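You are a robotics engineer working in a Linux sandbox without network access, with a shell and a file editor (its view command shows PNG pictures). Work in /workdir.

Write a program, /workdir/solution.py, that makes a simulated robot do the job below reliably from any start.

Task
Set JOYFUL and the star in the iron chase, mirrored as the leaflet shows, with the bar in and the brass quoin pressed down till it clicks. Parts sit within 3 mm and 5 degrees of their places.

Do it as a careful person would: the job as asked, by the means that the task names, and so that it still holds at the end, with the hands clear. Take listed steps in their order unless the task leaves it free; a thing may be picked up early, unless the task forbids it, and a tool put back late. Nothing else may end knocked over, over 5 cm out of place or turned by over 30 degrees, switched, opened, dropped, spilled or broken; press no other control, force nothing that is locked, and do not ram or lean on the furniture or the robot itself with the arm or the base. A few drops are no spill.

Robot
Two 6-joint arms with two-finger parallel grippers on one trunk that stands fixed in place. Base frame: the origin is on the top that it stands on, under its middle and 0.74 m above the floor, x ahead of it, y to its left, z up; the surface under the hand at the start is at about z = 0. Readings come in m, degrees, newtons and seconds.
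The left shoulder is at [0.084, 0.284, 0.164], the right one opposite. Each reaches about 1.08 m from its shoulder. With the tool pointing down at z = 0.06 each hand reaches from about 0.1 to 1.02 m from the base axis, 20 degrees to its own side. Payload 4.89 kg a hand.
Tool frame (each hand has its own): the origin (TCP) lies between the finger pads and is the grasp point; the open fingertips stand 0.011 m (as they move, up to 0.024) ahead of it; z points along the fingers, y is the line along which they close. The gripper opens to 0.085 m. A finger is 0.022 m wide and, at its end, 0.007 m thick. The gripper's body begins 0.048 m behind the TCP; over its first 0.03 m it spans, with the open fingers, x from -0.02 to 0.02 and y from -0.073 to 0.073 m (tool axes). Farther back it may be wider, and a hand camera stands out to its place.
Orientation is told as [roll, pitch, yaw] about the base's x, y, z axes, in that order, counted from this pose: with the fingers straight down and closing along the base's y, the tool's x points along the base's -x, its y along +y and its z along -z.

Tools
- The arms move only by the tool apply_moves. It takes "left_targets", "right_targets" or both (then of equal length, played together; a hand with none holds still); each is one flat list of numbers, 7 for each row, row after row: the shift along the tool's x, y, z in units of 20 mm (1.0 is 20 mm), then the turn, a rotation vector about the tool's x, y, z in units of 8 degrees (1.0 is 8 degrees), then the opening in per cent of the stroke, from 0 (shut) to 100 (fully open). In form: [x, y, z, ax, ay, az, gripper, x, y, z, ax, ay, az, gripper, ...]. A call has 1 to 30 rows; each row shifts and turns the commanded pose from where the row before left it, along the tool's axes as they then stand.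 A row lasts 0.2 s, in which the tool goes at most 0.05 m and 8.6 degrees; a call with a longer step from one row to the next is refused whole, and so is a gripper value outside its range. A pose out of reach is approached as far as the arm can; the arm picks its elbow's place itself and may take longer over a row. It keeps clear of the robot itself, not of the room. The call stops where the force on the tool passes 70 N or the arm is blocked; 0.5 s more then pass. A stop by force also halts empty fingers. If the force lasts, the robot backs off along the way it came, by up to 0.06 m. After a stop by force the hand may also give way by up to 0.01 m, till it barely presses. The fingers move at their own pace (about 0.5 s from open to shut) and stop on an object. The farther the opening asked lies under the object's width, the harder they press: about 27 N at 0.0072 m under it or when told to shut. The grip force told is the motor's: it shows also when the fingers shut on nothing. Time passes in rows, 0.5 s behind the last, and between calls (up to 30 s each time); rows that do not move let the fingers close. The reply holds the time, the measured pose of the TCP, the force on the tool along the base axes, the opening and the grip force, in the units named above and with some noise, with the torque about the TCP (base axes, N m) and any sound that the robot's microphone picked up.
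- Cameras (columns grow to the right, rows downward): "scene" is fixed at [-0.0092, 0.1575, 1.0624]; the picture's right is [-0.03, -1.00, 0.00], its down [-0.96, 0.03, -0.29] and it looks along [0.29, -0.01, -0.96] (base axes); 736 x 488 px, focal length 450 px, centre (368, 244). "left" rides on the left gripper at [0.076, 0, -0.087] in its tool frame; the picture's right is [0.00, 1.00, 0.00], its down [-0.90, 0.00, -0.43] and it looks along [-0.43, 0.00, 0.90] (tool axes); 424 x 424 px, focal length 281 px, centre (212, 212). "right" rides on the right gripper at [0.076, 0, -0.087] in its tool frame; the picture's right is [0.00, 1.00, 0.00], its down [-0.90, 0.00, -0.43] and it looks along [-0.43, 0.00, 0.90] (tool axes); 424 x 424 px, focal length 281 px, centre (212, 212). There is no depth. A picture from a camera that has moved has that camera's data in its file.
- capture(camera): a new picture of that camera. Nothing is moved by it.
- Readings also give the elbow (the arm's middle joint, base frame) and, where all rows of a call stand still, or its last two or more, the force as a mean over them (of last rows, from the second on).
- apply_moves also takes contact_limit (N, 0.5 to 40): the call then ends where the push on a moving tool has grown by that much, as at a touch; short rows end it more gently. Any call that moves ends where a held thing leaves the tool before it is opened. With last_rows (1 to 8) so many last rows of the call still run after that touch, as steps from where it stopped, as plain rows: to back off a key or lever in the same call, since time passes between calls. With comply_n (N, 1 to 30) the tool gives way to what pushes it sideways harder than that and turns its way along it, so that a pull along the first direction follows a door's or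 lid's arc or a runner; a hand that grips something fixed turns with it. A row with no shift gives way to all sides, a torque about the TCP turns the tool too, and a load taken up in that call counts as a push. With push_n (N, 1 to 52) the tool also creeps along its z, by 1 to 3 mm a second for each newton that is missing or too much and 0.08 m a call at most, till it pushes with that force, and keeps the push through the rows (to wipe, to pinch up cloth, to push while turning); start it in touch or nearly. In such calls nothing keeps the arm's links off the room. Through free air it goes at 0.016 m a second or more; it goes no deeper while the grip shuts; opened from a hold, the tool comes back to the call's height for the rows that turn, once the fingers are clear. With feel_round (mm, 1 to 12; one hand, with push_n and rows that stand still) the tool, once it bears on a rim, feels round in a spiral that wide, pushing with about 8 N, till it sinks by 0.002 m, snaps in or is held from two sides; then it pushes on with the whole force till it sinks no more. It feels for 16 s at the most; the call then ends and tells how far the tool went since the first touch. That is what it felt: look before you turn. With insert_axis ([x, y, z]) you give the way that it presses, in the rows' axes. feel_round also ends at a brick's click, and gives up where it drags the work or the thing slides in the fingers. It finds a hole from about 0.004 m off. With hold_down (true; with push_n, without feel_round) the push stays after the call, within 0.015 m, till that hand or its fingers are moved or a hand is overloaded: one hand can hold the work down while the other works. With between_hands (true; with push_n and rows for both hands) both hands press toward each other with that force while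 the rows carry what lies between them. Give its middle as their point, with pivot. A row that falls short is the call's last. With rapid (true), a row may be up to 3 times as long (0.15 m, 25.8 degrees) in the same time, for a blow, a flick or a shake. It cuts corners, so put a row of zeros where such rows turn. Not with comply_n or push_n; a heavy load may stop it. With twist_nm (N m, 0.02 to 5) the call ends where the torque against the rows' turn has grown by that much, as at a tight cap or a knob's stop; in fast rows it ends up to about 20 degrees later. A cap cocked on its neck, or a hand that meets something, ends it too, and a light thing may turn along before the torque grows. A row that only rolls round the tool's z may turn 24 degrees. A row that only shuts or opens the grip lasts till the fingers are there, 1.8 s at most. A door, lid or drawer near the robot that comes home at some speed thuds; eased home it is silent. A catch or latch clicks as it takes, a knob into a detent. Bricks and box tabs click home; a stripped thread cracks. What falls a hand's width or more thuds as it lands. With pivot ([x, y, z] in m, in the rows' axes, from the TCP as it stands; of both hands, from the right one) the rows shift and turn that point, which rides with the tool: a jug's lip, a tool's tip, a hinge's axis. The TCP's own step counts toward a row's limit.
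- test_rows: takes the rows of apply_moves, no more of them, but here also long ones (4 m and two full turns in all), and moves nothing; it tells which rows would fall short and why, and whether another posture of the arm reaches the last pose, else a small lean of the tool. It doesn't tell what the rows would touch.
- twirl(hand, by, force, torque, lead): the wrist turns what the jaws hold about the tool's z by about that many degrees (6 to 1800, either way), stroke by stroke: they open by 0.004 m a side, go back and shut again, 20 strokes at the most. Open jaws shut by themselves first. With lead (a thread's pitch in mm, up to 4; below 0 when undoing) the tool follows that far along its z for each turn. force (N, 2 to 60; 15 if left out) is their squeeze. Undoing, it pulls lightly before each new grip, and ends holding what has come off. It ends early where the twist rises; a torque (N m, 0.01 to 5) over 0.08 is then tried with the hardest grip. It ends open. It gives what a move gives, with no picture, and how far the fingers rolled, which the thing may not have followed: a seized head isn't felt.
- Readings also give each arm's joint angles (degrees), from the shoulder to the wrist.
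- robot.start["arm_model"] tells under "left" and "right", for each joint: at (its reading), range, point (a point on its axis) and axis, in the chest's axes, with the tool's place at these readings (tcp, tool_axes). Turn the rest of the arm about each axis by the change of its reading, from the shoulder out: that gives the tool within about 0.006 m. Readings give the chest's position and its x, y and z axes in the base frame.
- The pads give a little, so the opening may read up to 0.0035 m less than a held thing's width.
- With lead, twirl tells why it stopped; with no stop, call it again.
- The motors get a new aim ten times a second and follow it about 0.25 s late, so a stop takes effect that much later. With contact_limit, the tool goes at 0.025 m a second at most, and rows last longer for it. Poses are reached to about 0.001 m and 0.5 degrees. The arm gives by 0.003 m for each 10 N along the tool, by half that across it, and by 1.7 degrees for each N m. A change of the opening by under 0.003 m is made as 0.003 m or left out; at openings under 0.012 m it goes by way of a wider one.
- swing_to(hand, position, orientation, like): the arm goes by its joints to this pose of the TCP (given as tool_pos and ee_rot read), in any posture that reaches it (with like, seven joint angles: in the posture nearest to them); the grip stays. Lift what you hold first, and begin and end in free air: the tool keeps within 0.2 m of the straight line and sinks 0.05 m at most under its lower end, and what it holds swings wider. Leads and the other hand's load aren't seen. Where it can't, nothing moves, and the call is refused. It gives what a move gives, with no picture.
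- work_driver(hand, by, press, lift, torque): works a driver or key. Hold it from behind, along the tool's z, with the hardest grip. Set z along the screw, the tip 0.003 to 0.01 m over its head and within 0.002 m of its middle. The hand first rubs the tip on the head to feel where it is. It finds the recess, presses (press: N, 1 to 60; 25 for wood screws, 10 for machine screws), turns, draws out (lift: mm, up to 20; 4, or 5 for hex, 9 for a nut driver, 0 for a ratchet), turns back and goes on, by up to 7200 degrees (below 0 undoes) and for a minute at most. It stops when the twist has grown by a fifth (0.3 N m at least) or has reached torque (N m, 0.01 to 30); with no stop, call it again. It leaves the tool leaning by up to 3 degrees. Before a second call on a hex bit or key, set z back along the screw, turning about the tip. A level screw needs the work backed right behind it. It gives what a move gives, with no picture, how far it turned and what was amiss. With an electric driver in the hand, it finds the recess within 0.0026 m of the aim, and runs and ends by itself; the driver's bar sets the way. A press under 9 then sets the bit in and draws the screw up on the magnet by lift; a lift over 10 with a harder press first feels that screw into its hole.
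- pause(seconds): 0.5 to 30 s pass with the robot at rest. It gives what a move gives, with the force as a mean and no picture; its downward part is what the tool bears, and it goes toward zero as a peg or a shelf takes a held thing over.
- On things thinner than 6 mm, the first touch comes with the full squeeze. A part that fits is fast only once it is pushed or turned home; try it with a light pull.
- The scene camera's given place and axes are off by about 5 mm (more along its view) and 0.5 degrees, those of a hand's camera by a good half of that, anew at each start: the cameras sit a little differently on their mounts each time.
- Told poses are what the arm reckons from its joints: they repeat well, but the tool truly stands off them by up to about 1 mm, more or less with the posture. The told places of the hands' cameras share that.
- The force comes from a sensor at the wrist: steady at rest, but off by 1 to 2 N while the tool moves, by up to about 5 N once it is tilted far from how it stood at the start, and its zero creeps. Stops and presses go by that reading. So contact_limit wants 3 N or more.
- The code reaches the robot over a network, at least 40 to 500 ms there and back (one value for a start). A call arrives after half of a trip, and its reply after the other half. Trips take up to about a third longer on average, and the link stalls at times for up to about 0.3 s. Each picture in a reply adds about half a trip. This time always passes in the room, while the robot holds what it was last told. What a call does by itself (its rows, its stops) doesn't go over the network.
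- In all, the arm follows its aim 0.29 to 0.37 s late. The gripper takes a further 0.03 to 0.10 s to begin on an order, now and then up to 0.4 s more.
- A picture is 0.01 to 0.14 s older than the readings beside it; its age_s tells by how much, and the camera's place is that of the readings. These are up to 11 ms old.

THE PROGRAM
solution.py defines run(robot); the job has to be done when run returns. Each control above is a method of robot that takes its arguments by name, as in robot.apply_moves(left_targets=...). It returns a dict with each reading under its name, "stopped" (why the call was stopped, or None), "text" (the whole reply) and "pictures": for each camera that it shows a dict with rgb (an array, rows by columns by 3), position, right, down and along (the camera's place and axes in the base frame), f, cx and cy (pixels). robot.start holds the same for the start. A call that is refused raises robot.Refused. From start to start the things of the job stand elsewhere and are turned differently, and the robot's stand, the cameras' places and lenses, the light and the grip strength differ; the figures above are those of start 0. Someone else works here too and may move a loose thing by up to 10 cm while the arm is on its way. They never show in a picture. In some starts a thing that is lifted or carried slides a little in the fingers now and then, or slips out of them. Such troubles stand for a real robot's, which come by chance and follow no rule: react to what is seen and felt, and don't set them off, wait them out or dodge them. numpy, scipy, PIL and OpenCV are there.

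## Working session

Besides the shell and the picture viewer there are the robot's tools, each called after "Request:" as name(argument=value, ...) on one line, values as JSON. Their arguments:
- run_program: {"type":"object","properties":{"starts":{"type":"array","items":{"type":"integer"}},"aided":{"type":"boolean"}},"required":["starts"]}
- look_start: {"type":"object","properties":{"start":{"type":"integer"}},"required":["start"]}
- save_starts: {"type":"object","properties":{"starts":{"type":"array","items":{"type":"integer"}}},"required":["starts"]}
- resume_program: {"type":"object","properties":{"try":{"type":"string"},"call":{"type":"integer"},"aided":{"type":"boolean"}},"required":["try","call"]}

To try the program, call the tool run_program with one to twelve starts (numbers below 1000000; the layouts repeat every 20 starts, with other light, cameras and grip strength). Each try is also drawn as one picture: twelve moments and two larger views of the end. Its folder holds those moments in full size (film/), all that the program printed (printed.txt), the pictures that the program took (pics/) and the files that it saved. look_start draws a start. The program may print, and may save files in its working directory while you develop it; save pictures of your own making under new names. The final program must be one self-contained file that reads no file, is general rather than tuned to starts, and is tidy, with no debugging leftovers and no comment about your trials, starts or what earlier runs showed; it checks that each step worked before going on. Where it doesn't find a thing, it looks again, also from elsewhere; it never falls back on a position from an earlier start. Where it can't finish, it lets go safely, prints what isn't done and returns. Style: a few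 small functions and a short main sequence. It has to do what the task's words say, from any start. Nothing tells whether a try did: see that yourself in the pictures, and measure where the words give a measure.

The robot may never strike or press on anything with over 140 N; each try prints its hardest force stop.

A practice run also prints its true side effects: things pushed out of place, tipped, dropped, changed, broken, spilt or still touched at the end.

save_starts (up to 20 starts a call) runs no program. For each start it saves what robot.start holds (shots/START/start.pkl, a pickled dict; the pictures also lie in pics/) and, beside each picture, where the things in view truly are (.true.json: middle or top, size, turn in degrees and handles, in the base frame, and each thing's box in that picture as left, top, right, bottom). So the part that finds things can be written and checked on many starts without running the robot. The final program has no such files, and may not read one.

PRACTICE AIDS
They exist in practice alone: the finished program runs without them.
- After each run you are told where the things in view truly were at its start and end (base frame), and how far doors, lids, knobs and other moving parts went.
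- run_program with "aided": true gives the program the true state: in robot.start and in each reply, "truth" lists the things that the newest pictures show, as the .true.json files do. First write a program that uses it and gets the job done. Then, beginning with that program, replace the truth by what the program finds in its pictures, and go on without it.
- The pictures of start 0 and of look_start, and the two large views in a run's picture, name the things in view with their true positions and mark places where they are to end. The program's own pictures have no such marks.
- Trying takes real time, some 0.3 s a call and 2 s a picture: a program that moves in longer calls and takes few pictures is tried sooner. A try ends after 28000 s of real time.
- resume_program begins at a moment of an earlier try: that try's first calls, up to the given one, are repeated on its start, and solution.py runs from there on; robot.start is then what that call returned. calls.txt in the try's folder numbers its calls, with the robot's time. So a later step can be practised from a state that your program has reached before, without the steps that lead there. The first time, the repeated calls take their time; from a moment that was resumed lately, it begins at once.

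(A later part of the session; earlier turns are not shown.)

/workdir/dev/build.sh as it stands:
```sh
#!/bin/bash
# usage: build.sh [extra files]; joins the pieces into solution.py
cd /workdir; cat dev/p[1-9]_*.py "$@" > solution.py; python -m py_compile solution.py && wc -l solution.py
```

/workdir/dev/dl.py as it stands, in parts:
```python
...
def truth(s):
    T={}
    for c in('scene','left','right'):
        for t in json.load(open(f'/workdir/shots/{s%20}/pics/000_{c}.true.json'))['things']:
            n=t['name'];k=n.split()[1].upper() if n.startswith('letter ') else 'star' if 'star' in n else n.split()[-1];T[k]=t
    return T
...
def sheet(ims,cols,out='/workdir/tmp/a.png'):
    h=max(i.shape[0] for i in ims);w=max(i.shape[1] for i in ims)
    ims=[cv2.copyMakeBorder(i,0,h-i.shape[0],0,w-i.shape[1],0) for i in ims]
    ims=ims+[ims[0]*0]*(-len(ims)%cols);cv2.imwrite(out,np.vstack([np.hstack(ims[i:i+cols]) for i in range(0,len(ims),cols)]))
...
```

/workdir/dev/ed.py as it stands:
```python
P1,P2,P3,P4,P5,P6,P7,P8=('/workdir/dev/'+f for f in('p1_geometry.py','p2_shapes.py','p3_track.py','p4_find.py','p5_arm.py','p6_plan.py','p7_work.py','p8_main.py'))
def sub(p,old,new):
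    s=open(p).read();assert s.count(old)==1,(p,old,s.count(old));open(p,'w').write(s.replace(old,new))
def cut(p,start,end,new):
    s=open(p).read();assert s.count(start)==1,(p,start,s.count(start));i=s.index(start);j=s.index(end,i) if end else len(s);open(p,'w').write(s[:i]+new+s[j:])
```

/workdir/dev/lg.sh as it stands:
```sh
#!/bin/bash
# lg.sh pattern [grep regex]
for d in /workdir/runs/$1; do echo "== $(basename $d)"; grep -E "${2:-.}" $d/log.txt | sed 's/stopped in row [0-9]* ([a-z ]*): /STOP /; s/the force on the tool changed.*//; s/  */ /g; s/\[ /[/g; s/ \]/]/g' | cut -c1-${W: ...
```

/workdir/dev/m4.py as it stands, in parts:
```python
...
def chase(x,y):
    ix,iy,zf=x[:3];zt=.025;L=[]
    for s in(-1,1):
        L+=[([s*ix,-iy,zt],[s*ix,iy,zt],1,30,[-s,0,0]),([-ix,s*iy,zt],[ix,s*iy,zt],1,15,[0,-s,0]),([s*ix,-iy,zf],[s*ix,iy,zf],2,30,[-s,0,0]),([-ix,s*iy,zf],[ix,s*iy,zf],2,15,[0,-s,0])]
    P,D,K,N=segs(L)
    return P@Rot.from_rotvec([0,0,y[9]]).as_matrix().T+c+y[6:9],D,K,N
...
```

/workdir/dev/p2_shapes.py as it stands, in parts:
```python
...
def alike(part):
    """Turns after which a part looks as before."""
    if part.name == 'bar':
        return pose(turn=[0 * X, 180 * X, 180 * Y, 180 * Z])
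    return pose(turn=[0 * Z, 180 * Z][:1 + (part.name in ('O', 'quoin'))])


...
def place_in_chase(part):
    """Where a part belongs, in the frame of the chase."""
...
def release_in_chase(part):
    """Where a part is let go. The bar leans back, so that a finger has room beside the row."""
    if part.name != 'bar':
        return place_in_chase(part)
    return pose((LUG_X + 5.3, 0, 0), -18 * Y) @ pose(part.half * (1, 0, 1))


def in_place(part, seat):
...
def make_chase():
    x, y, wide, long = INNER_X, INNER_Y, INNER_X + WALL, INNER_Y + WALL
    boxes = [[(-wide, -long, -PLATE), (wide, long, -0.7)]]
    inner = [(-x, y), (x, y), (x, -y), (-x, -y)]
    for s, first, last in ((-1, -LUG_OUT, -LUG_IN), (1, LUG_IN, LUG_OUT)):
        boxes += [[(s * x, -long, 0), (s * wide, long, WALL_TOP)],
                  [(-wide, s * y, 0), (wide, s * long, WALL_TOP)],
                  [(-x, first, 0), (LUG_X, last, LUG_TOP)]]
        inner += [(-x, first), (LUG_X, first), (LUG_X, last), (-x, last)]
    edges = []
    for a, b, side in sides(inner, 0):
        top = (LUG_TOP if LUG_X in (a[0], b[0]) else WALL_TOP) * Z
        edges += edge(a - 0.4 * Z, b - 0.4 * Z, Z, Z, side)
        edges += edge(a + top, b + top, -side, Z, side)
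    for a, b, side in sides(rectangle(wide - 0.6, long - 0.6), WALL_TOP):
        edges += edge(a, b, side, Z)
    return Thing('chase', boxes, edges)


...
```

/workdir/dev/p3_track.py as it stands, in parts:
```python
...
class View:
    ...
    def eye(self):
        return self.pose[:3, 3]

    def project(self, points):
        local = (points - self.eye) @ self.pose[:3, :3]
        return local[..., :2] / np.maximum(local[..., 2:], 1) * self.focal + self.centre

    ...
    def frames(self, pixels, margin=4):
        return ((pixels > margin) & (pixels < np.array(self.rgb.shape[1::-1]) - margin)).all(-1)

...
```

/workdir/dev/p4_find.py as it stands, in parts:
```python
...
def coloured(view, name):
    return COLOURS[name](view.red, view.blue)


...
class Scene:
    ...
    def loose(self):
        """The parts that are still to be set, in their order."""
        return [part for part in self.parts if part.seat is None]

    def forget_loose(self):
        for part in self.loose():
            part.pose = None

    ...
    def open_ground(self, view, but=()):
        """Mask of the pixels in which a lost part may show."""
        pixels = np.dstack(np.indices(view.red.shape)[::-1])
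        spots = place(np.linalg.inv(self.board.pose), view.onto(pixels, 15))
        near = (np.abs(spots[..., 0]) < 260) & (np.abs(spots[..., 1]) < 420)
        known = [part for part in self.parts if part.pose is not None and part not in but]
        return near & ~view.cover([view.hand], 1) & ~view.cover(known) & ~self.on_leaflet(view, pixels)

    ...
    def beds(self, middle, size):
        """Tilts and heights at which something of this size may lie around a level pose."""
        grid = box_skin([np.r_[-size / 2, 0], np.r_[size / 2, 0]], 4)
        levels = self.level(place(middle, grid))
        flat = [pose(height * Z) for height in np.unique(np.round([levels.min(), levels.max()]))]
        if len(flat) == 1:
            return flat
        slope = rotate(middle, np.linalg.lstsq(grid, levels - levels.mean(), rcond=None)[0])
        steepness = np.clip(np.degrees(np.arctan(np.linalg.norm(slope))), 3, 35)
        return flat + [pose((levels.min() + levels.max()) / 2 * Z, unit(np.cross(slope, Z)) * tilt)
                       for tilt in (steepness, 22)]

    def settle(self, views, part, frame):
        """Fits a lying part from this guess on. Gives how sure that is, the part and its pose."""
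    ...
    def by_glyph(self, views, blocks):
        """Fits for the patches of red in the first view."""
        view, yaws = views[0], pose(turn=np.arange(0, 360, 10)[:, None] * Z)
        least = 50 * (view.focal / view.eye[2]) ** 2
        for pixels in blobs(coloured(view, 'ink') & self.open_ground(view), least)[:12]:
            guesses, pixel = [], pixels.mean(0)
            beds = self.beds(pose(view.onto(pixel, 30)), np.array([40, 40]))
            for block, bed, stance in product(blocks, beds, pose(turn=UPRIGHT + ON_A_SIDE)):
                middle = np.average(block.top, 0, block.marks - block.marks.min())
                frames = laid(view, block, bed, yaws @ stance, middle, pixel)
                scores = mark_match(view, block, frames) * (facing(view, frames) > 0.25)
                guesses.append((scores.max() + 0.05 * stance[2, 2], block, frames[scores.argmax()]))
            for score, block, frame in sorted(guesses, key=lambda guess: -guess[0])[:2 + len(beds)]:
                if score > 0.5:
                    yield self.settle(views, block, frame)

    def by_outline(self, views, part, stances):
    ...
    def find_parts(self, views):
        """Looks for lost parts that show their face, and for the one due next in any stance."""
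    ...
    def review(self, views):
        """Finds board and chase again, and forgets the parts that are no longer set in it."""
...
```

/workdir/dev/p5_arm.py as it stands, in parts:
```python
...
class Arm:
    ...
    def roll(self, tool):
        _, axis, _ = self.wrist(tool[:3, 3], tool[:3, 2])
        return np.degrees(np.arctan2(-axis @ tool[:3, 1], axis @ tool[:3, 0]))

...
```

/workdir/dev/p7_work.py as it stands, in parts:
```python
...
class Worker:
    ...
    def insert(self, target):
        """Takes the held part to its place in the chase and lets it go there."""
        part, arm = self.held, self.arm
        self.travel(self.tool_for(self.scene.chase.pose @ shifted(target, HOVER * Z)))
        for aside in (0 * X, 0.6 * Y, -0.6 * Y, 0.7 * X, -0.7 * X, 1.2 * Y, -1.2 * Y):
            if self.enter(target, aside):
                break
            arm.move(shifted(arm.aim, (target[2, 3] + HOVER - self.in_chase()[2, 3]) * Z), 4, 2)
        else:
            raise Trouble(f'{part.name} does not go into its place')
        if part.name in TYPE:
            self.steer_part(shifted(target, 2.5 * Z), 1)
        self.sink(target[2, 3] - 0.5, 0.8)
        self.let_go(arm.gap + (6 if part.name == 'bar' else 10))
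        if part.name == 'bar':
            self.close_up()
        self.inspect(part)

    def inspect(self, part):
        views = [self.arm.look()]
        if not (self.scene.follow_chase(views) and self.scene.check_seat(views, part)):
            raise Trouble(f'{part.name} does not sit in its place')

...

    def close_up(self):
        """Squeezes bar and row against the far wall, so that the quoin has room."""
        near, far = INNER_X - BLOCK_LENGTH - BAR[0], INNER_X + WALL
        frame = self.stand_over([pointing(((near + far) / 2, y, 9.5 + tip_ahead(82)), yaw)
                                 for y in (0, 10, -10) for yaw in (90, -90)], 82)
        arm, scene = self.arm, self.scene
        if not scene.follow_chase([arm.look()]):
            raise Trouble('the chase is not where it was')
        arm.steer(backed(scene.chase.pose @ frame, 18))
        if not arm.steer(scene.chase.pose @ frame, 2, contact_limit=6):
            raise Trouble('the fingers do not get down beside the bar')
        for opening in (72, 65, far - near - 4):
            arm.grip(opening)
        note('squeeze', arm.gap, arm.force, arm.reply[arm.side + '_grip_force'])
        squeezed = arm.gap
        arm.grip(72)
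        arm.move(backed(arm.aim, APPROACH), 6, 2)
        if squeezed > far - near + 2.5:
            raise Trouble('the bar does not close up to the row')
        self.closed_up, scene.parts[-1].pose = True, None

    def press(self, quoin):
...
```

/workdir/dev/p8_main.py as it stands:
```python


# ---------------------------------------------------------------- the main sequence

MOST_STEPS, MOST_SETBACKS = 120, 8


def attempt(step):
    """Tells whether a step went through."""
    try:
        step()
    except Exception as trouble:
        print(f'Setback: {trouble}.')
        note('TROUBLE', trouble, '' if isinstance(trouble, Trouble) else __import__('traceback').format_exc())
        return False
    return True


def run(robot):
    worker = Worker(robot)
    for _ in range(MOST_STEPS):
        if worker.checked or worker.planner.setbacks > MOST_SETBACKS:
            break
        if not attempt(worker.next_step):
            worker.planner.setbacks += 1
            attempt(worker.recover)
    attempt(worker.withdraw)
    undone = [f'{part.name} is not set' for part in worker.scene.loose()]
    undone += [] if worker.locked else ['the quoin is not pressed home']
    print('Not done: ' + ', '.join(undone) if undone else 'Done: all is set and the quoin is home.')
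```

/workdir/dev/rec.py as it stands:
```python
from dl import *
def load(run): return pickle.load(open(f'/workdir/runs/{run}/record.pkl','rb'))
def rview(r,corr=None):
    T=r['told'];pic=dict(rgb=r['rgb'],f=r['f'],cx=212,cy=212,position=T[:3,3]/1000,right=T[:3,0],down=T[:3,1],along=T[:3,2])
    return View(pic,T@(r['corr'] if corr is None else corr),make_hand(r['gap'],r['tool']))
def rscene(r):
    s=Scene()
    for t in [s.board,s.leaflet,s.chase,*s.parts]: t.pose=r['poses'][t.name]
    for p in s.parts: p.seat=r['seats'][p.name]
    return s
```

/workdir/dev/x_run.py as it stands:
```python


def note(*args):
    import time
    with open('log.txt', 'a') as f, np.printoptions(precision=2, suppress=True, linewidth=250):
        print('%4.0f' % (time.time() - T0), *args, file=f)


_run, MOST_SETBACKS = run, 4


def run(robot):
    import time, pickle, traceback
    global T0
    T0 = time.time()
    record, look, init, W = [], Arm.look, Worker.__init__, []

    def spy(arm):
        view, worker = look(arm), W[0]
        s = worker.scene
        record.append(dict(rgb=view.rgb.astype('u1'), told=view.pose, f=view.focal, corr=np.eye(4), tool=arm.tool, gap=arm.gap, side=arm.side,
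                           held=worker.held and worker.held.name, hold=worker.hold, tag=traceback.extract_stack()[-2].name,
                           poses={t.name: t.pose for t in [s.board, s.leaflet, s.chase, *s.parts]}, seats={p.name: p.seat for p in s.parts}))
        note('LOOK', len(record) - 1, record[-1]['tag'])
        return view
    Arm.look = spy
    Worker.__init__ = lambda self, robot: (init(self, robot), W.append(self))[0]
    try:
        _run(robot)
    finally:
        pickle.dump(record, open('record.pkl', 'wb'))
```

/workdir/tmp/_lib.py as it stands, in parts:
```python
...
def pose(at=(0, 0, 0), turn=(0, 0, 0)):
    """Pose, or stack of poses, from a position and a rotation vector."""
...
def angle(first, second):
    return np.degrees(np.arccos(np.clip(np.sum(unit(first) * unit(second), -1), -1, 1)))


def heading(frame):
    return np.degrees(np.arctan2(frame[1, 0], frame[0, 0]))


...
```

```bash
cd /workdir; for r in 019_start7 019_start8; do W=170 dev/lg.sh $r | awk '/confirm star/{f=1} f' | grep -v -E "fits|LOOK" | grep -v -E "SEAT (J|O|Y|F|U|L)" | head -62; done; W=170 dev/lg.sh 019_start9 "TROUBLE|found|confirm|no way|SHORT|LOOK.*down"
```

```text
 305 confirm star 0.92
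 305 pick star left hold [-0. 0. 26.55] lean 0 open 50 moved [-1. -1.38 0.03] [0. 0. 0.24]
 310 gap 36.0 36.0
 316 chase fit 0.81 186 [264.93 -75.22 13.51] -0.02 moved [0.02 -0.29 0.]
 316 in hand star fit 0.86 moved [0.4 0. -0.87] [0. 0.08 -0.]
 318 steer [16.5 75.55 37.65] err [0.39 -0.76 0.68] [-0.02 -0.1 0.13] F [0.8 -0.6 -0.1]
 320 sink 26.6 [17.09 74.69 26.53] F [0.9 -0.6 0.3]
 321 chase fit 0.68 145 [264.79 -75.07 13.51] -0.06 moved [-0.14 0.15 0.]
 321 in hand star fit 0.91 moved [0. 0. -0.02] [0. -0. -0.]
 323 steer [16.7 72.7 24.65] err [0.08 -0.15 -0.1] [-0.02 -0.1 0.17] F [0.2 0. 0.4]
 325 sink 16.6 [16.88 72.45 17.15] F [0.2 -0.3 -0.5]
 327 sink 13.6 [16.88 72.35 13.35] F [0.3 0.4 0.]
 329 steer [18.35 72.2 13.15] err [0.19 0.65 -0.2] [-0.02 -0. 0.07] F [-0.6 -0.5 -0.6]
 331 sink 10.1 [18.38 72.35 10.75] F [0.5 0.7 0.9]
 336 chase fit 0.83 334 [264.93 -75.24 13.51] -0.01 moved [0.14 -0.16 0.]
 336 SEAT star fit 0.98 score 0.98 71 [-0. 0.21 0.] free 0.99 [-0.03 0.27 0.41] 0.6
 340 confirm bar 0.91
 340 pick bar left hold [-0. 0. 26.4] lean 0 open 28 moved [-1.03 -0.82 0.01] [-0. 0. -0.01]
 345 gap 13.899999999999999 14.0
 351 chase fit 0.88 278 [264.55 -75.09 13.51] -0.03 moved [-0.38 0.15 0.]
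 351 in hand bar fit 0.99 moved [0.02 -0.01 -0.01] [-0. 0.01 -0.01]
 353 steer [-13.42 0. 37.72] err [0.02 -0.41 -0.03] [-0.03 -0. 0.32] F [1.3 -0.7 0.6]
 355 sink 26.7 [-13.6 -0.61 27.49] F [1. -0.8 0.6]
 356 chase fit 0.86 286 [264.75 -75.22 13.51] -0.02 moved [0.2 -0.13 0.]
 357 in hand bar fit 0.96 moved [-0. -0. -0.02] [-0. 0.01 -0.]
 359 steer [-14.42 0. 24.72] err [-0.09 -0.08 -0.42] [-0.02 0. 0.31] F [1.5 -1.1 0.3]
 362 sink 16.7 [-14.81 0.07 16.6] F [2.3 3.4 1.3]
 363 sink 13.7 [-15.27 0.17 14.11] F [2. 4.1 1.4]
 366 sink 10.2 [-14.77 0.16 10.91] F [2.6 3.2 2.4]
 369 TROUBLE no hand can get to the chase 
 379 no way left [407.99 -243.28 280.46] False
 379 no way left [367.99 -243.28 265.46] False
 382 chase fit 0.82 1754 [264.61 -75.55 13.52] -0.09 moved [-0.14 -0.33 0.]
 383 SEAT star fit 0.85 score 0.85 159 [-0.02 0.1 0.] free 0.85 [-0.05 0.02 0.01] 0.4
 384 found bar 0.86 [250. -76. 22.] 1/0 True
 385 found quoin 0.94 [342. -111. 19.] 163/0 False
 392 chase fit 0.84 625 [264.92 -75.56 13.52] -0.04 moved [0.31 -0.01 0.]
 400 squeeze 59.5 [1.3 -0.1 0.5] 13.3
 412 no way left [356.82 -245.02 280.46] False
 415 chase fit 0.78 1819 [264.56 -75.52 13.52] 0.04 moved [-0.37 0.04 0.]
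 416 SEAT star fit 0.94 score 0.94 163 [0.1 0.19 0.] free 0.94 [0.06 0.3 -0.11] 0.5
 416 SEAT bar fit 0.89 score 0.89 128 [-0.3 -0.37 -0.51] free 0.91 [-0.04 -0.34 0.43] 0.7
 417 found quoin 0.77 [343. -111. 19.] 164/0 False
 425 confirm quoin 0.77
 425 pick quoin left hold [2.5 0. 24.5] lean 0 open 64 moved [0.41 0.75 0.01] [-0. -0. -0.22]
 430 gap 49.9 50.0
 438 chase fit 0.83 482 [265.11 -75.39 13.52] 0.01 moved [0.55 0.13 -0.]
 438 in hand quoin fit 0.96 moved [-0.39 0. -0.05] [-0. -0.01 0.01]
 440 steer [-27.65 0. 37.5] err [0.29 0.74 0.34] [0.41 -0.11 0.08] F [0.7 -0.3 -1.3]
 442 sink 26.5 [-27.36 0.74 26.14] F [0.7 0.1 -1.8]
 443 chase fit 0.84 424 [265.15 -75.2 13.52] -0.00 moved [0.04 0.18 -0.]
 443 in hand quoin fit 0.87 moved [0.37 -0. -0.71] [-0. -0.19 0.01]
 445 steer [-25.35 0. 24.5] err [0.52 -1.05 0.85] [0.41 -0.3 0.08] F [0.6 -0.7 -1.5]
 446 align [0.17 0.08 0.85] [-0. -1. -0.] [0. 0. 0.] F [1. -0.7 -1.9]
 449 sink 16.5 [-25.13 -0.25 15.95] F [0.9 0.1 -1.1]
 451 sink 13.5 [-25.13 -0.45 13.95] F [0.9 -0.4 -1.3]
 453 SHORT [0.83 0.95 -3.2] [1.4 -0.6 1.] STOP 
 453 sink 10.0 [-24.79 -0.45 11.86] F [1.4 -0.6 1.]
 456 chase fit 0.84 493 [265.13 -75.35 13.51] -0.00 moved [-0.01 -0.15 -0.]
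 457 SEAT quoin fit 0.94 score 0.94 50 [0.15 -0.22 1.43] free 0.94 [0.04 -0.19 1.44] 0.7
 467 HEARD ['heard: snap']
 467 press 20 34.0 [-1.6 4.2 18.9] True None
 315 confirm star 0.93
 315 pick star left hold [-0. 0. 26.55] lean 0 open 50 moved [1.08 -0.51 0.03] [0. 0. 0.11]
 319 gap 35.9 36.0
 328 chase fit 0.83 275 [265.31 -25.43 13.51] 0.05 moved [0.12 -0.01 0.]
 328 in hand star fit 0.91 moved [0.76 -0.02 -1.03] [-0. -0.14 0.]
 331 steer [16.35 75.35 37.65] err [-0.33 0.03 -0.36] [0.34 -0.09 -0.25] F [-1.3 0. 1.7]
 333 sink 26.6 [16.02 75.48 26.89] F [0.4 0.1 1.5]
 335 chase fit 0.80 249 [265.37 -25.33 13.51] 0.08 moved [0.06 0.1 0.]
 335 in hand star fit 1.02 moved [0. -0.02 -0.01] [-0. -0.01 -0.]
 337 steer [16.7 72.7 24.65] err [0.01 0.17 0.15] [0.34 -0.09 -0.29] F [-0.3 0.8 1.7]
 341 sink 16.6 [16.61 72.86 16.2] F [-0.2 0.8 0.7]
 342 sink 13.6 [16.61 72.96 14.1] F [0. 1. 1.4]
 344 steer [18.35 72.2 13.15] err [-0.13 -0.04 -0.35] [0.34 0.11 -0.28] F [-1.5 1. 0.1]
 347 SHORT [-0.16 0.95 -0.53] [-0.3 0.4 1.2] STOP 
 347 sink 10.1 [18.37 72.56 11.2] F [-0.3 0.4 1.2]
 350 chase fit 0.87 287 [264.92 -25.34 13.51] 0.04 moved [-0.45 -0.01 0.]
 350 SEAT star fit 0.98 score 0.98 64 [0.07 0.63 0.] free 0.99 [-0.02 0.29 0.61] 0.5
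 358 confirm bar 0.91
 358 pick bar left hold [-0. 0. 26.4] lean 0 open 28 moved [0.39 -0.1 0.01] [-0. -0. -0.06]
 363 gap 14.1 14.0
 370 chase fit 0.88 261 [265.34 -25.4 13.51] 0.10 moved [0.42 -0.06 0.]
 371 in hand bar fit 0.90 moved [0.19 -0.01 -0.01] [-0. 0.01 -0.]
 373 steer [-13.42 0. 37.72] err [-0.38 0.4 0.04] [0. 0.21 -0.05] F [0. -0.1 0.5]
 375 sink 26.7 [-14.11 0.8 26.66] F [0.6 0. 0.8]
 377 chase fit 0.83 269 [265.19 -25.59 13.52] 0.09 moved [-0.15 -0.19 0.]
 377 in hand bar fit 0.97 moved [-0.17 -0. -0.41] [-0. 0.94 -0.]
 378 steer [-14.57 0. 24.72] err [-0.07 0.29 0.14] [-0. 0.11 0.27] F [-0.5 -0.1 1.4]
 382 sink 16.7 [-15.35 0.15 17.06] F [0.1 -0.4 1.]
 384 sink 13.7 [-15.45 -0.11 13.46] F [-0.5 -0.6 0.7]
 386 sink 10.2 [-14.9 0.32 10.97] F [0.6 -0.4 3.5]
 389 TROUBLE no hand can get to the chase 
 399 no way left [405.35 -195.66 287.18] False
 404 chase fit 0.80 1751 [265.47 -25.42 13.51] 0.03 moved [0.27 0.17 -0.]
 404 SEAT star fit 0.83 score 0.83 181 [0.1 0.58 0.] free 0.84 [-0.56 0.71 -0.12] 3.1
 406 found bar 0.88 [251. -26. 22.] -180/0 True
 406 found quoin 0.82 [327. 126. 19.] 9/0 False
 412 chase fit 0.78 617 [265.08 -25.15 13.52] -0.00 moved [-0.38 0.27 0.]
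 419 squeeze 59.6 [0.2 0.6 1.7] 9.8
 434 chase fit 0.72 1853 [265.46 -25.4 13.52] 0.06 moved [0.38 -0.24 -0.]
 435 SEAT star fit 0.92 score 0.92 164 [0.11 0.55 0.] free 0.93 [0.02 0.84 -0.42] 1.4
 435 SEAT bar fit 0.94 score 0.94 128 [-0.2 -0.37 -0.52] free 0.95 [0.02 -0.41 0.] 0.8
 435 found quoin 0.87 [328. 126. 19.] 8/0 False
 444 confirm quoin 0.86
 444 pick quoin left hold [2.5 0. 24.5] lean 0 open 64 moved [-0.93 -0.19 0.02] [0. 0.01 0.06]
 448 gap 50.0 50.0
 454 chase fit 0.81 466 [265.24 -25.18 13.52] 0.11 moved [-0.22 0.22 0.]
 454 in hand quoin fit 0.97 moved [0.44 -0. -0.93] [-0. 0.15 0.01]
 456 steer [-27.65 -0. 37.5] err [0.6 0.13 0.34] [0.19 -0.13 -0.12] F [-0.2 0.5 0.4]
 458 sink 26.5 [-27.25 0.22 26.54] F [-0.1 1.1 -0.6]
 460 chase fit 0.83 432 [265.08 -25.25 13.52] 0.08 moved [-0.16 -0.07 0.]
 460 in hand quoin fit 1.04 moved [0. -0. -0.] [-0. 0. 0.01]
 462 steer [-25.35 -0. 24.5] err [0.46 -0.32 0.24] [0.19 -0.13 -0.09] F [0.5 0.4 0.2]
 465 sink 16.5 [-25.1 -0.32 16.24] F [1. 0.3 -0.6]
 466 sink 13.5 [-24.9 -0.12 13.84] F [1. 0.3 -1.]
 468 SHORT [0.29 0.26 -0.97] [0.6 0.1 1.7] STOP 
 468 sink 10.0 [-24.9 -0.37 12.24] F [0.6 0.1 1.7]
 472 chase fit 0.83 492 [265.3 -25.18 13.52] 0.07 moved [0.22 0.07 -0.]
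 472 SEAT quoin fit 0.96 score 0.96 50 [0.04 -0.28 1.75] free 0.96 [-0. -0.3 1.8] 0.4
 483 SHORT [0.29 -0.28 5.52] [-2.1 5.4 19.2] []
 483 press 20 35.0 [-2.1 5.4 19.2] False None
 486 HEARD ['heard: snap']
 486 press 35 34.2 [-5.6 9.4 35.6] True None
== 019_start9
 10 LOOK 0 look_down
 64 LOOK 9 look_down
 68 LOOK 10 look_down
 71 LOOK 11 look_down
 72 found Y 0.87 [244. 58. 19.] -174/0 False
 72 found J 0.85 [427. 64. 19.] 126/0 False
 72 found O 0.82 [269. -294. 19.] 165/0 False
 72 found F 0.79 [339. -309. 19.] 65/0 False
 72 found U 0.73 [203. 132. 19.] -75/0 False
 73 found bar 0.95 [403. -125. 17.] -180/0 False
 76 found L 0.68 [444. -255. 17.] 57/21 False
 76 found quoin 0.69 [354. -151. 19.] 46/0 False
 88 confirm J 0.89
 131 confirm O 0.80
 170 confirm Y 0.93
 220 confirm F 0.91
 268 confirm U 0.75
 318 confirm L 0.82
 361 LOOK 36 look_down
 365 LOOK 37 look_down
 368 LOOK 38 look_down
 370 found bar 0.82 [403. -125. 17.] -0/0 False
 372 found quoin 0.65 [354. -151. 19.] 46/0 False
 390 LOOK 39 look_down
 393 LOOK 40 look_down
 397 LOOK 41 look_down
 399 found bar 0.80 [403. -125. 17.] 0/0 False
 400 found quoin 0.72 [354. -151. 19.] 46/0 False
 415 TROUBLE not all that is needed next is to be seen 
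 432 LOOK 42 look_down
 435 LOOK 43 look_down
 435 no way left [365.36 -298.43 231.61] False
 437 found bar 0.94 [403. -125. 17.] -0/0 False
 439 found quoin 0.70 [353. -151. 19.] 46/0 False
 452 LOOK 44 look_down
 456 LOOK 45 look_down
 459 LOOK 46 look_down
 461 found bar 0.88 [403. -125. 17.] -0/0 False
 466 found quoin 0.69 [353. -151. 19.] 46/0 False
 475 TROUBLE not all that is needed next is to be seen 
 491 LOOK 47 look_down
 495 LOOK 48 look_down
 498 LOOK 49 look_down
 500 found bar 0.84 [402. -125. 17.] -180/0 False
 501 found quoin 0.74 [354. -151. 19.] 46/0 False
 501 found star 0.91 [301. 92. 19.] -165/0 False
 509 confirm star 0.92
 542 confirm bar 0.93
 597 LOOK 59 look_down
 601 LOOK 60 look_down
 605 LOOK 61 look_down
 609 found quoin 0.69 [354. -151. 19.] 46/0 False
 617 confirm quoin 0.71
 654 SHORT [-0.2 -2.34 0.95] [0.1 0.8 1.1] STOP 
 668 SHORT [0.25 -0.13 5.62] [-3.2 -2.8 18.7] ['head pan, tilt: [-25.6, 61.0]', 'heard: snap']
 670 SHORT [0.3 0.1 6.2] [0.5 0.1 0.4] ['head pan, tilt: [-25.6, 61.0]']
 676 LOOK 66 look_down
 680 LOOK 67 look_down
 685 LOOK 68 look_down
```

```bash
cd /workdir/dev; export OMP_NUM_THREADS=1; cat > v1.py <<'E'
from rec import *
run=sys.argv[1];R=load(run);at=np.array(eval(sys.argv[2]),float);ims=[]
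for i in map(int,sys.argv[3:]):
    r=R[i];v=rview(r);x,y=np.int32(v.project(at))
    pad=lambda a:cv2.copyMakeBorder(a,400,400,400,400,0)[y+360:y+440,x+360:x+440]
    big=lambda a:cv2.resize(a,None,fx=4,fy=4,interpolation=cv2.INTER_NEAREST)[::-1,::-1]
    s=rscene(r);s.forget_loose()
    m=np.dstack([s.open_ground(v)*90,coloured(v,'wood')*160,coloured(v,'ink')*255]).astype('u1')
    ims.append(np.vstack([big(pad(v.rgb[:,:,::-1].astype('u1'))),big(pad(m))]));print(i,x,y,r['side'],v.eye)
sheet(ims,5)
E
python v1.py 019_start9 "(301,91,30)" 9 10 11 36 37 38 39 40 47 48
```

```text
9 509 116 right [ 421.04 -293.6   392.75]
10 376 116 right [ 420.36 -124.01  393.23]
11 245 115 right [420.06  46.39 393.43]
36 513 151 right [ 374.88 -298.36  390.37]
37 380 151 right [ 374.46 -128.96  390.71]
38 248 151 right [375.45  41.44 391.58]
39 247 194 left [323.7   44.96 392.1 ]
40 378 193 left [ 323.69 -125.09  392.29]
47 512 190 right [ 325.55 -298.91  390.48]
48 380 190 right [ 324.48 -128.86  390.97]
```

View /workdir/tmp/a.png

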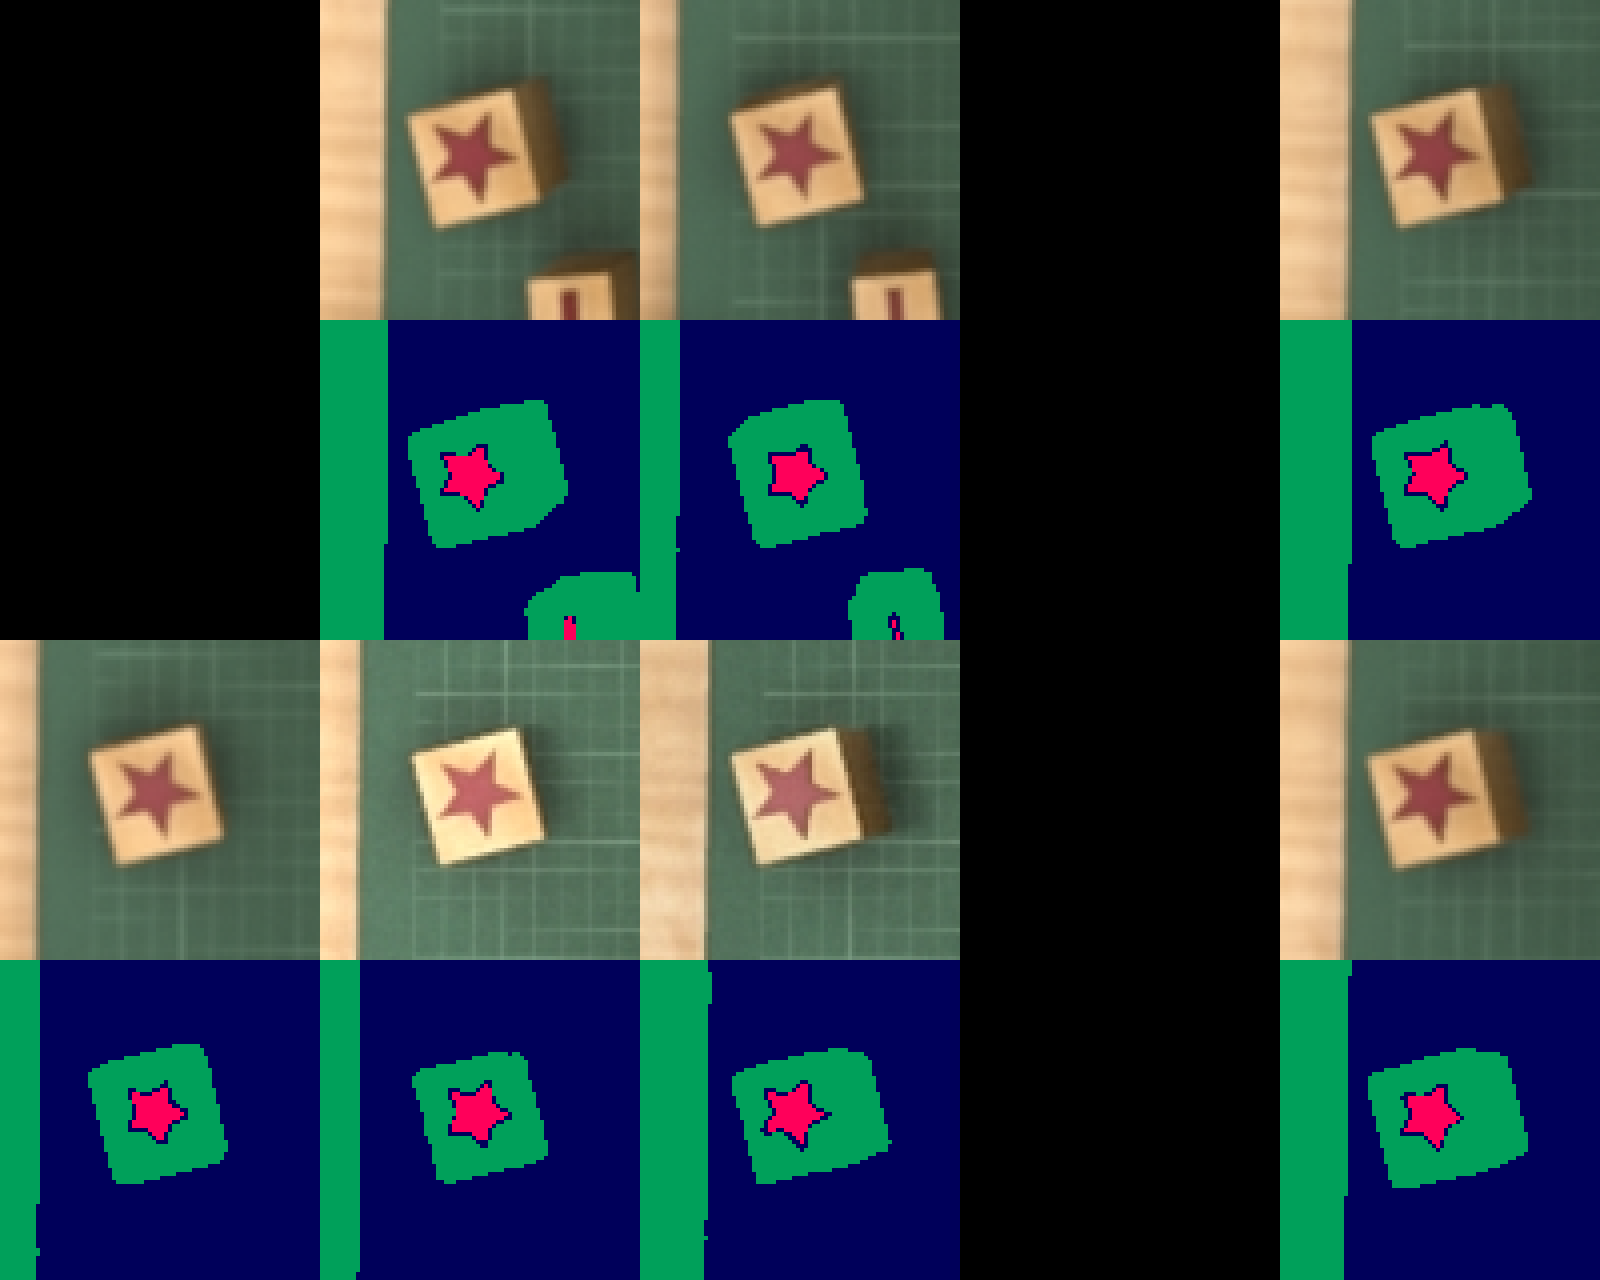

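```bash
cd /workdir/dev; export OMP_NUM_THREADS=1; python - <<'E'
from ed import *
sub(P4,'''                guesses.append((scores.max() + 0.05 * stance[2, 2], block, frames[scores.argmax()]))
            for score, block, frame in sorted(guesses, key=lambda guess: -guess[0])[:2 + len(beds)]:
                if score > 0.5:
                    yield self.settle(views, block, frame)
''','''                peaks = (scores > np.roll(scores, 1)) & (scores >= np.roll(scores, -1))
                guesses += [(scores[i] + 0.05 * stance[2, 2], block, frames[i])
                            for i in np.flatnonzero(peaks)]
            guesses.sort(key=lambda guess: -guess[0])
            for score, block, frame in guesses[:3 + 4 * len(beds)]:
                if score > max(0.5, guesses[0][0] - 0.2):
                    yield self.settle(views, block, frame)
''')
sub(P4,"np.unique(np.round([levels.min(), levels.max()]))","np.unique(np.round(2 * levels) / 2)[[0, -1]]]\n        flat = [flat")
E
grep -n -A12 "def beds" p4_find.py; cat t5.py
```

```text
226:    def beds(self, middle, size):
227-        """Tilts and heights at which something of this size may lie around a level pose."""
228-        grid = box_skin([np.r_[-size / 2, 0], np.r_[size / 2, 0]], 4)
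229-        levels = self.level(place(middle, grid))
230-        flat = [pose(height * Z) for height in np.unique(np.round(2 * levels) / 2)[[0, -1]]]
231-        flat = [flat]
232-        if len(flat) == 1:
233-            return flat
234-        slope = rotate(middle, np.linalg.lstsq(grid, levels - levels.mean(), rcond=None)[0])
235-        steepness = np.clip(np.degrees(np.arctan(np.linalg.norm(slope))), 3, 35)
236-        return flat + [pose((levels.min() + levels.max()) / 2 * Z, unit(np.cross(slope, Z)) * tilt)
237-                       for tilt in (steepness, 22)]
238-
from dl import *
SC={}
L.note=lambda *a:SC.__setitem__(a[1],float(a[2])) if a[0]=='found' else None
C=pickle.load(open('tmp/C.pkl','rb'));ims=[]
B={0:(265,-25),1:(265,-125),2:(315,-25),3:(265,-75),8:(315,-25),10:(315,-175),11:(315,-75),13:(315,-25),14:(315,-75),18:(265,-25),6:(215,-75)}
for f in sorted(glob.glob('runs/009_start*/views.pkl')):
    s=int(re.search(r'start(\d+)',f)[1]);O=pickle.load(open(f,'rb'));T=truth(s);b=B[s%20]
    if len(sys.argv)>1 and str(s) not in sys.argv:continue
    sv=[o for o in O if o['tag']=='survey'];S=Scene();t0=time.time()
    sv.sort(key=lambda o:(abs(o['pic']['position'][1]*1e3-b[1])>50,o['side']=='left'))
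    v=mkview(sv[0]);ok=S.find_board(v),S.find_leaflet(v),S.find_chase(v)
    Lf=T['leaflet'];lp=place(np.linalg.inv(pose(np.array(Lf['centre'])*1e3,(0,0,Lf['yaw']+90))),S.leaflet.pose[:3,3])
    print(s,np.array(ok)*1,'board',S.board.pose[:2,3]-b,'%.1f'%heading(S.board.pose),'chase',S.chase.pose[:3,3]-(b[0]-50,b[1],13),'%.1f'%heading(S.chase.pose),'leaf',lp[:2],'%.1f'%(heading(S.leaflet.pose)-Lf['yaw']-90),'%.0f'%S.leaflet.boxes[0][1][1],'t %.1f'%(time.time()-t0))
    S.board.pose=pose((*b,8));S.chase.pose=pose((b[0]-50,b[1],13));t0=time.time()
    V=[mkview(o,C[s,o['side']]) for o in sv[:1]+[o for o in sv if abs(o['pic']['position'][1]*1e3-b[1])>50]]
    S.find_parts(V);out=[]
    for p in S.parts:
        t=T.get(p.name)
        if p.pose is None:out.append(p.name+':LOST');continue
        if not t:out.append(p.name+':?');continue
        e=np.linalg.norm(p.pose[:3,3]-np.array(t['centre'])*1e3);dy=(heading(p.pose)-t['yaw']-90+180)%360-180
        if p.name in('O','bar','quoin'):dy=(dy+90)%180-90
        out.append('%s:%.2f/%.1f/%.0f/%.0f'%(p.name,SC[p.name],e,dy,angle(p.pose[:3,2],Z)-t['tilt']))
    print('   ',*out,'t %.1f'%(time.time()-t0))
    ims.append(draw(V[0],S.parts+[S.chase],boxes=[V[0].hand]))
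sheet(ims[:4],2)
```

```bash
cd /workdir/dev; export OMP_NUM_THREADS=1; python - <<'E'
from ed import *
sub(P4,'''        flat = [pose(height * Z) for height in np.unique(np.round(2 * levels) / 2)[[0, -1]]]
        flat = [flat]
        if len(flat) == 1:
            return flat
''','''        flat = [pose(levels.max() * Z), pose(levels.min() * Z)]
        if np.ptp(levels) < 1:
            return flat[:1]
''')
sub(P2,"(wide, long, -0.7)]]","(wide, long, -0.4)]]")
sub(P7,'''        if part.name == 'bar':
            self.close_up()
        self.inspect(part)
''','''        if part.name != 'bar':
            return self.inspect(part)
        part.pose = self.scene.chase.pose @ place_in_chase(part)
        self.close_up(part)
''')
sub(P7,"    def close_up(self):","    def close_up(self, bar):")
sub(P7,'''        self.closed_up, scene.parts[-1].pose = True, None
''','''        self.closed_up, bar.seat = True, None
        self.inspect(bar)
''')
sub(P7,'''            self.close_up()
        elif loose[0].pose''','''            self.close_up(scene.parts[-2])
        elif loose[0].pose''')
E
cat > t10.py <<'E'
from rec import *
# re-runs the finder on the survey views of recorded runs
SC={}
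L.note=lambda *a:SC.__setitem__(a[1],float(a[2])) if a[0]=='found' else None
for run in sys.argv[1:]:
    R=load(run);i=1
    while i<len(R):
        if R[i]['tag']!='look_down' or R[i]['poses']['chase'] is None:i+=1;continue
        j=i
        while j<len(R) and R[j]['tag']=='look_down' and R[j]['side']==R[i]['side'] and j<i+3:j+=1
        s=rscene(R[j-1]);s.forget_loose();V=[rview(r) for r in R[i:j]];V.sort(key=lambda v:abs(v.eye[1]-s.board.pose[1,3]))
        if s.loose():
            t0=time.time();s.review(V);lost=s.loose();s.find_parts(V)
            print(run,i,*['%s:%s'%(p.name,'LOST' if p.pose is None else '%.2f/%.0f/%.0f'%(SC[p.name],heading(p.pose),angle(p.pose[:3,2],Z))) for p in lost],'t %.0f'%(time.time()-t0))
        i=j
E
python t10.py 019_start9 019_start5 019_start7 019_start8 016_start10 016_start11 016_start6
```

```text
019_start9 9 J:0.85/126/0 O:0.84/-15/0 Y:0.87/-174/0 F:0.81/65/0 U:0.73/-75/0 L:0.68/57/21 star:0.77/-165/0 bar:0.97/0/0 quoin:0.72/46/0 t 3
019_start9 36 star:0.84/-165/0 bar:0.84/-0/0 quoin:0.68/46/0 t 3
019_start9 39 star:0.94/-165/0 bar:0.85/0/0 quoin:0.84/46/0 t 2
019_start9 42 star:0.85/-165/0 bar:0.95/-0/0 quoin:0.71/46/0 t 2
019_start9 44 star:0.86/-165/0 bar:0.85/0/0 quoin:0.70/46/0 t 2
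019_start9 47 star:0.93/-165/0 bar:0.85/-180/0 quoin:0.75/46/0 t 2
019_start9 59 quoin:0.72/46/0 t 2
019_start5 9 J:0.84/-45/0 O:0.86/173/0 Y:0.90/-124/0 F:0.90/-144/0 U:0.69/80/0 L:0.90/60/0 star:0.74/-174/0 bar:0.91/-0/0 quoin:0.65/-0/0 t 4
019_start5 45 quoin:0.89/-1/0 t 2
019_start7 9 J:0.88/-39/0 O:0.77/135/16 Y:0.80/16/0 F:0.88/176/0 U:0.77/136/0 L:0.95/-77/0 star:0.85/-44/0 bar:0.93/-0/0 quoin:0.73/163/0 t 3
019_start7 43 bar:0.86/1/0 quoin:0.95/163/0 t 3
019_start7 47 quoin:0.77/164/0 t 2
019_start8 9 J:0.89/-20/0 O:0.87/51/0 Y:0.85/-30/0 F:0.82/-114/0 U:0.78/7/23 L:0.73/-24/0 star:0.84/-135/0 bar:0.91/0/0 quoin:0.80/9/0 t 2
019_start8 43 bar:0.88/-180/0 quoin:0.85/9/0 t 3
019_start8 47 quoin:0.90/8/0 t 2
016_start10 9 J:0.68/97/90 O:0.86/96/0 Y:0.83/23/0 F:0.90/-80/0 U:0.75/-88/0 L:0.88/-29/0 star:0.82/-46/0 bar:0.93/0/0 quoin:0.55/-1/0 t 9
016_start10 15 J:0.62/-180/90 O:0.90/96/0 Y:0.80/23/0 F:0.86/-80/0 U:0.71/-88/0 L:0.90/-30/0 star:0.79/-47/0 bar:0.92/-180/0 quoin:0.73/-2/0 t 6
016_start10 19 J:0.65/180/90 O:0.89/96/0 Y:0.89/23/0 F:0.95/-80/0 U:0.76/-88/0 L:0.91/-30/0 star:0.88/-47/0 bar:0.73/-0/0 quoin:0.71/-2/0 t 7
016_start10 57 quoin:0.58/179/0 t 3
016_start10 64 quoin:0.83/0/0 t 1
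016_start11 9 J:0.87/73/0 O:0.81/105/0 Y:0.85/170/0 F:LOST U:0.84/68/0 L:0.80/-93/0 star:0.85/25/0 bar:0.61/179/0 quoin:0.64/-0/0 t 5
016_start11 24 F:0.55/92/180 U:0.85/68/0 L:0.94/-93/0 star:0.94/25/0 bar:0.78/-2/0 quoin:0.92/0/0 t 7
016_start11 54 quoin:0.78/-0/0 t 1
016_start6 9 J:0.77/-108/0 O:0.77/-104/0 Y:0.80/55/1 F:0.78/176/21 U:0.75/-42/1 L:0.75/-65/0 star:0.67/-3/0 bar:0.88/180/0 quoin:0.59/-0/0 t 4
016_start6 17 O:0.88/-109/0 Y:0.74/55/0 F:0.76/175/21 U:0.75/-42/0 L:0.78/-65/0 star:0.79/-3/0 bar:0.92/-0/0 quoin:0.88/0/0 t 2
016_start6 25 Y:0.87/51/0 F:0.78/176/21 U:0.74/-43/0 L:0.92/-65/0 star:0.75/-3/0 bar:0.86/-0/0 quoin:0.74/-0/0 t 2
016_start6 33 F:0.79/176/21 U:0.75/-42/2 L:0.77/-65/0 star:0.66/-3/0 bar:0.90/180/0 quoin:0.63/-0/0 t 4
016_start6 57 quoin:0.85/-0/0 t 1
```

```bash
cd /workdir; W=150 dev/lg.sh 016_start10 "TROUBLE|found J|confirm J|pick J|gap|LOOK|hand J" | sed -n 10,46p;  W=150 dev/lg.sh 016_start11 "TROUBLE|found F|confirm F|pick F|hand F|LOOK 2[4-9]|LOOK 3[0-3]"; bash dev/build.sh dev/x_run.py; cd dev; python v1.py 016_start10 "$(python - <<'E'
from dl import *
print(tuple(np.array(truth(10)['J']['centre'])*1e3).__repr__().replace('np.float64',''));import sys;print(truth(10)['J'],truth(11)['F'],file=sys.stderr)
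E
)" 9 10 11 12 13 14 15 16 17 18
```

```text
 44 LOOK 8 measure_camera
 48 LOOK 9 look_down
 51 LOOK 10 look_down
 53 LOOK 11 look_down
 64 found J 0.68 [464. -20. 9.] 97/90 False
 74 LOOK 12 pick
 74 confirm J 0.59
 74 pick J right hold [0. 0. 22.9] lean 0 open 50 moved [-0.8 -0.75 0.] [-0.01 -0.21 -0.]
 79 gap 36.0 36.0
 88 LOOK 13 measure
 88 in hand J fit 0.90 moved [-0.44 -0. 0.2] [-0. 1.41 0.]
 108 LOOK 14 pick
 108 confirm J 0.08
 108 TROUBLE J does not lie where it was seen 
 122 LOOK 15 look_down
 125 LOOK 16 look_down
 127 LOOK 17 look_down
 142 found J 0.38 [282. 38. 32.] 2/172 False
 164 LOOK 18 pick
 164 confirm J 0.29
 164 TROUBLE J does not lie where it was seen 
 175 LOOK 19 look_down
 178 LOOK 20 look_down
 181 LOOK 21 look_down
 184 found J 0.77 [276. 47. 17.] 1/90 False
 200 LOOK 22 pick
 200 confirm J 0.83
 200 pick J right hold [2.5 0. 30.63] lean 45 open 50 moved [0.11 -0.21 0.02] [0.01 1.83 -0.01]
 204 gap 36.0 36.0
 214 LOOK 23 measure
 214 in hand J fit 0.86 moved [-0.33 0.01 2.] [0. -0.12 -0.]
 234 LOOK 24 pick
 234 confirm J 0.86
 234 pick J right hold [-0. 0. 26.55] lean 0 open 50 moved [0.72 0.24 -0.01] [0.01 0. 0.57]
 240 gap 36.0 36.0
 249 LOOK 25 measure
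 249 in hand J fit 0.73 moved [-0.82 -0.01 1.12] [0. -1.91 -0.]
== 016_start11
 221 LOOK 24 look_down
 224 LOOK 25 look_down
 227 LOOK 26 look_down
 235 found F 0.66 [455. -282. 12.] 92/90 False
 250 LOOK 27 pick
 250 confirm F 0.58
 250 pick F right hold [0. 0. 22.9] lean 0 open 50 moved [0.88 1.25 0.] [-0.01 0.05 -0.]
 265 LOOK 28 measure
 265 in hand F fit 0.78 moved [-0.99 0. 0.2] [0. 1.8 -0.]
 281 LOOK 29 pick
 281 confirm F 0.82
 281 pick F right hold [-2.5 0. 22.9] lean 30 open 50 moved [-0.57 -2.26 0.01] [-0.01 -0.19 0.]
 296 LOOK 30 measure
 296 in hand F fit 0.91 moved [1.43 0.01 -1.48] [-0. 1.32 0.]
 326 LOOK 31 pick
 326 confirm F 0.86
 326 pick F left hold [-2.5 0. 26.55] lean 0 open 50 moved [-0.41 -0.56 0.] [-0.01 0. -0.18]
 338 LOOK 32 measure
 338 in hand F fit 0.80 moved [1.06 0.01 0.] [-0. -0.01 0.]
 343 LOOK 33 measure
 343 in hand F fit 0.74 moved [-0.03 0. -0.] [-0. -0.01 0.]
1569 solution.py
9 448 234 right [ 426.86 -347.5   393.  ]
10 324 236 right [ 426.36 -177.31  393.1 ]
11 200 235 right [426.56  -7.01 392.9 ]
12 208 214 right [387.9  -28.75 162.9 ]
13 -166 104 right [277.   -32.92 158.1 ]
14 422 218 right [277.3  210.88  82.  ]
15 444 271 right [ 376.66 -344.9   391.71]
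16 320 272 right [ 377.06 -174.9   392.11]
17 198 271 right [377.56  -4.4  393.11]
18 412 222 right [278.29 197.34 113.7 ]{'name': 'letter j block', 'centre': [0.463, -0.02, 0.009], 'size': [0.018, 0.036, 0.023], 'yaw': -90.0, 'tilt': 90, 'foot_top_z': [0.0, 0.018]} {'name': 'letter f block', 'centre': [0.457, -0.28, 0.012], 'size': [0.023, 0.036, 0.023], 'yaw': -142.0, 'tilt': 90, 'foot_top_z': [0.0, 0.023], 'box': [29, 49, 79, 76]}
```

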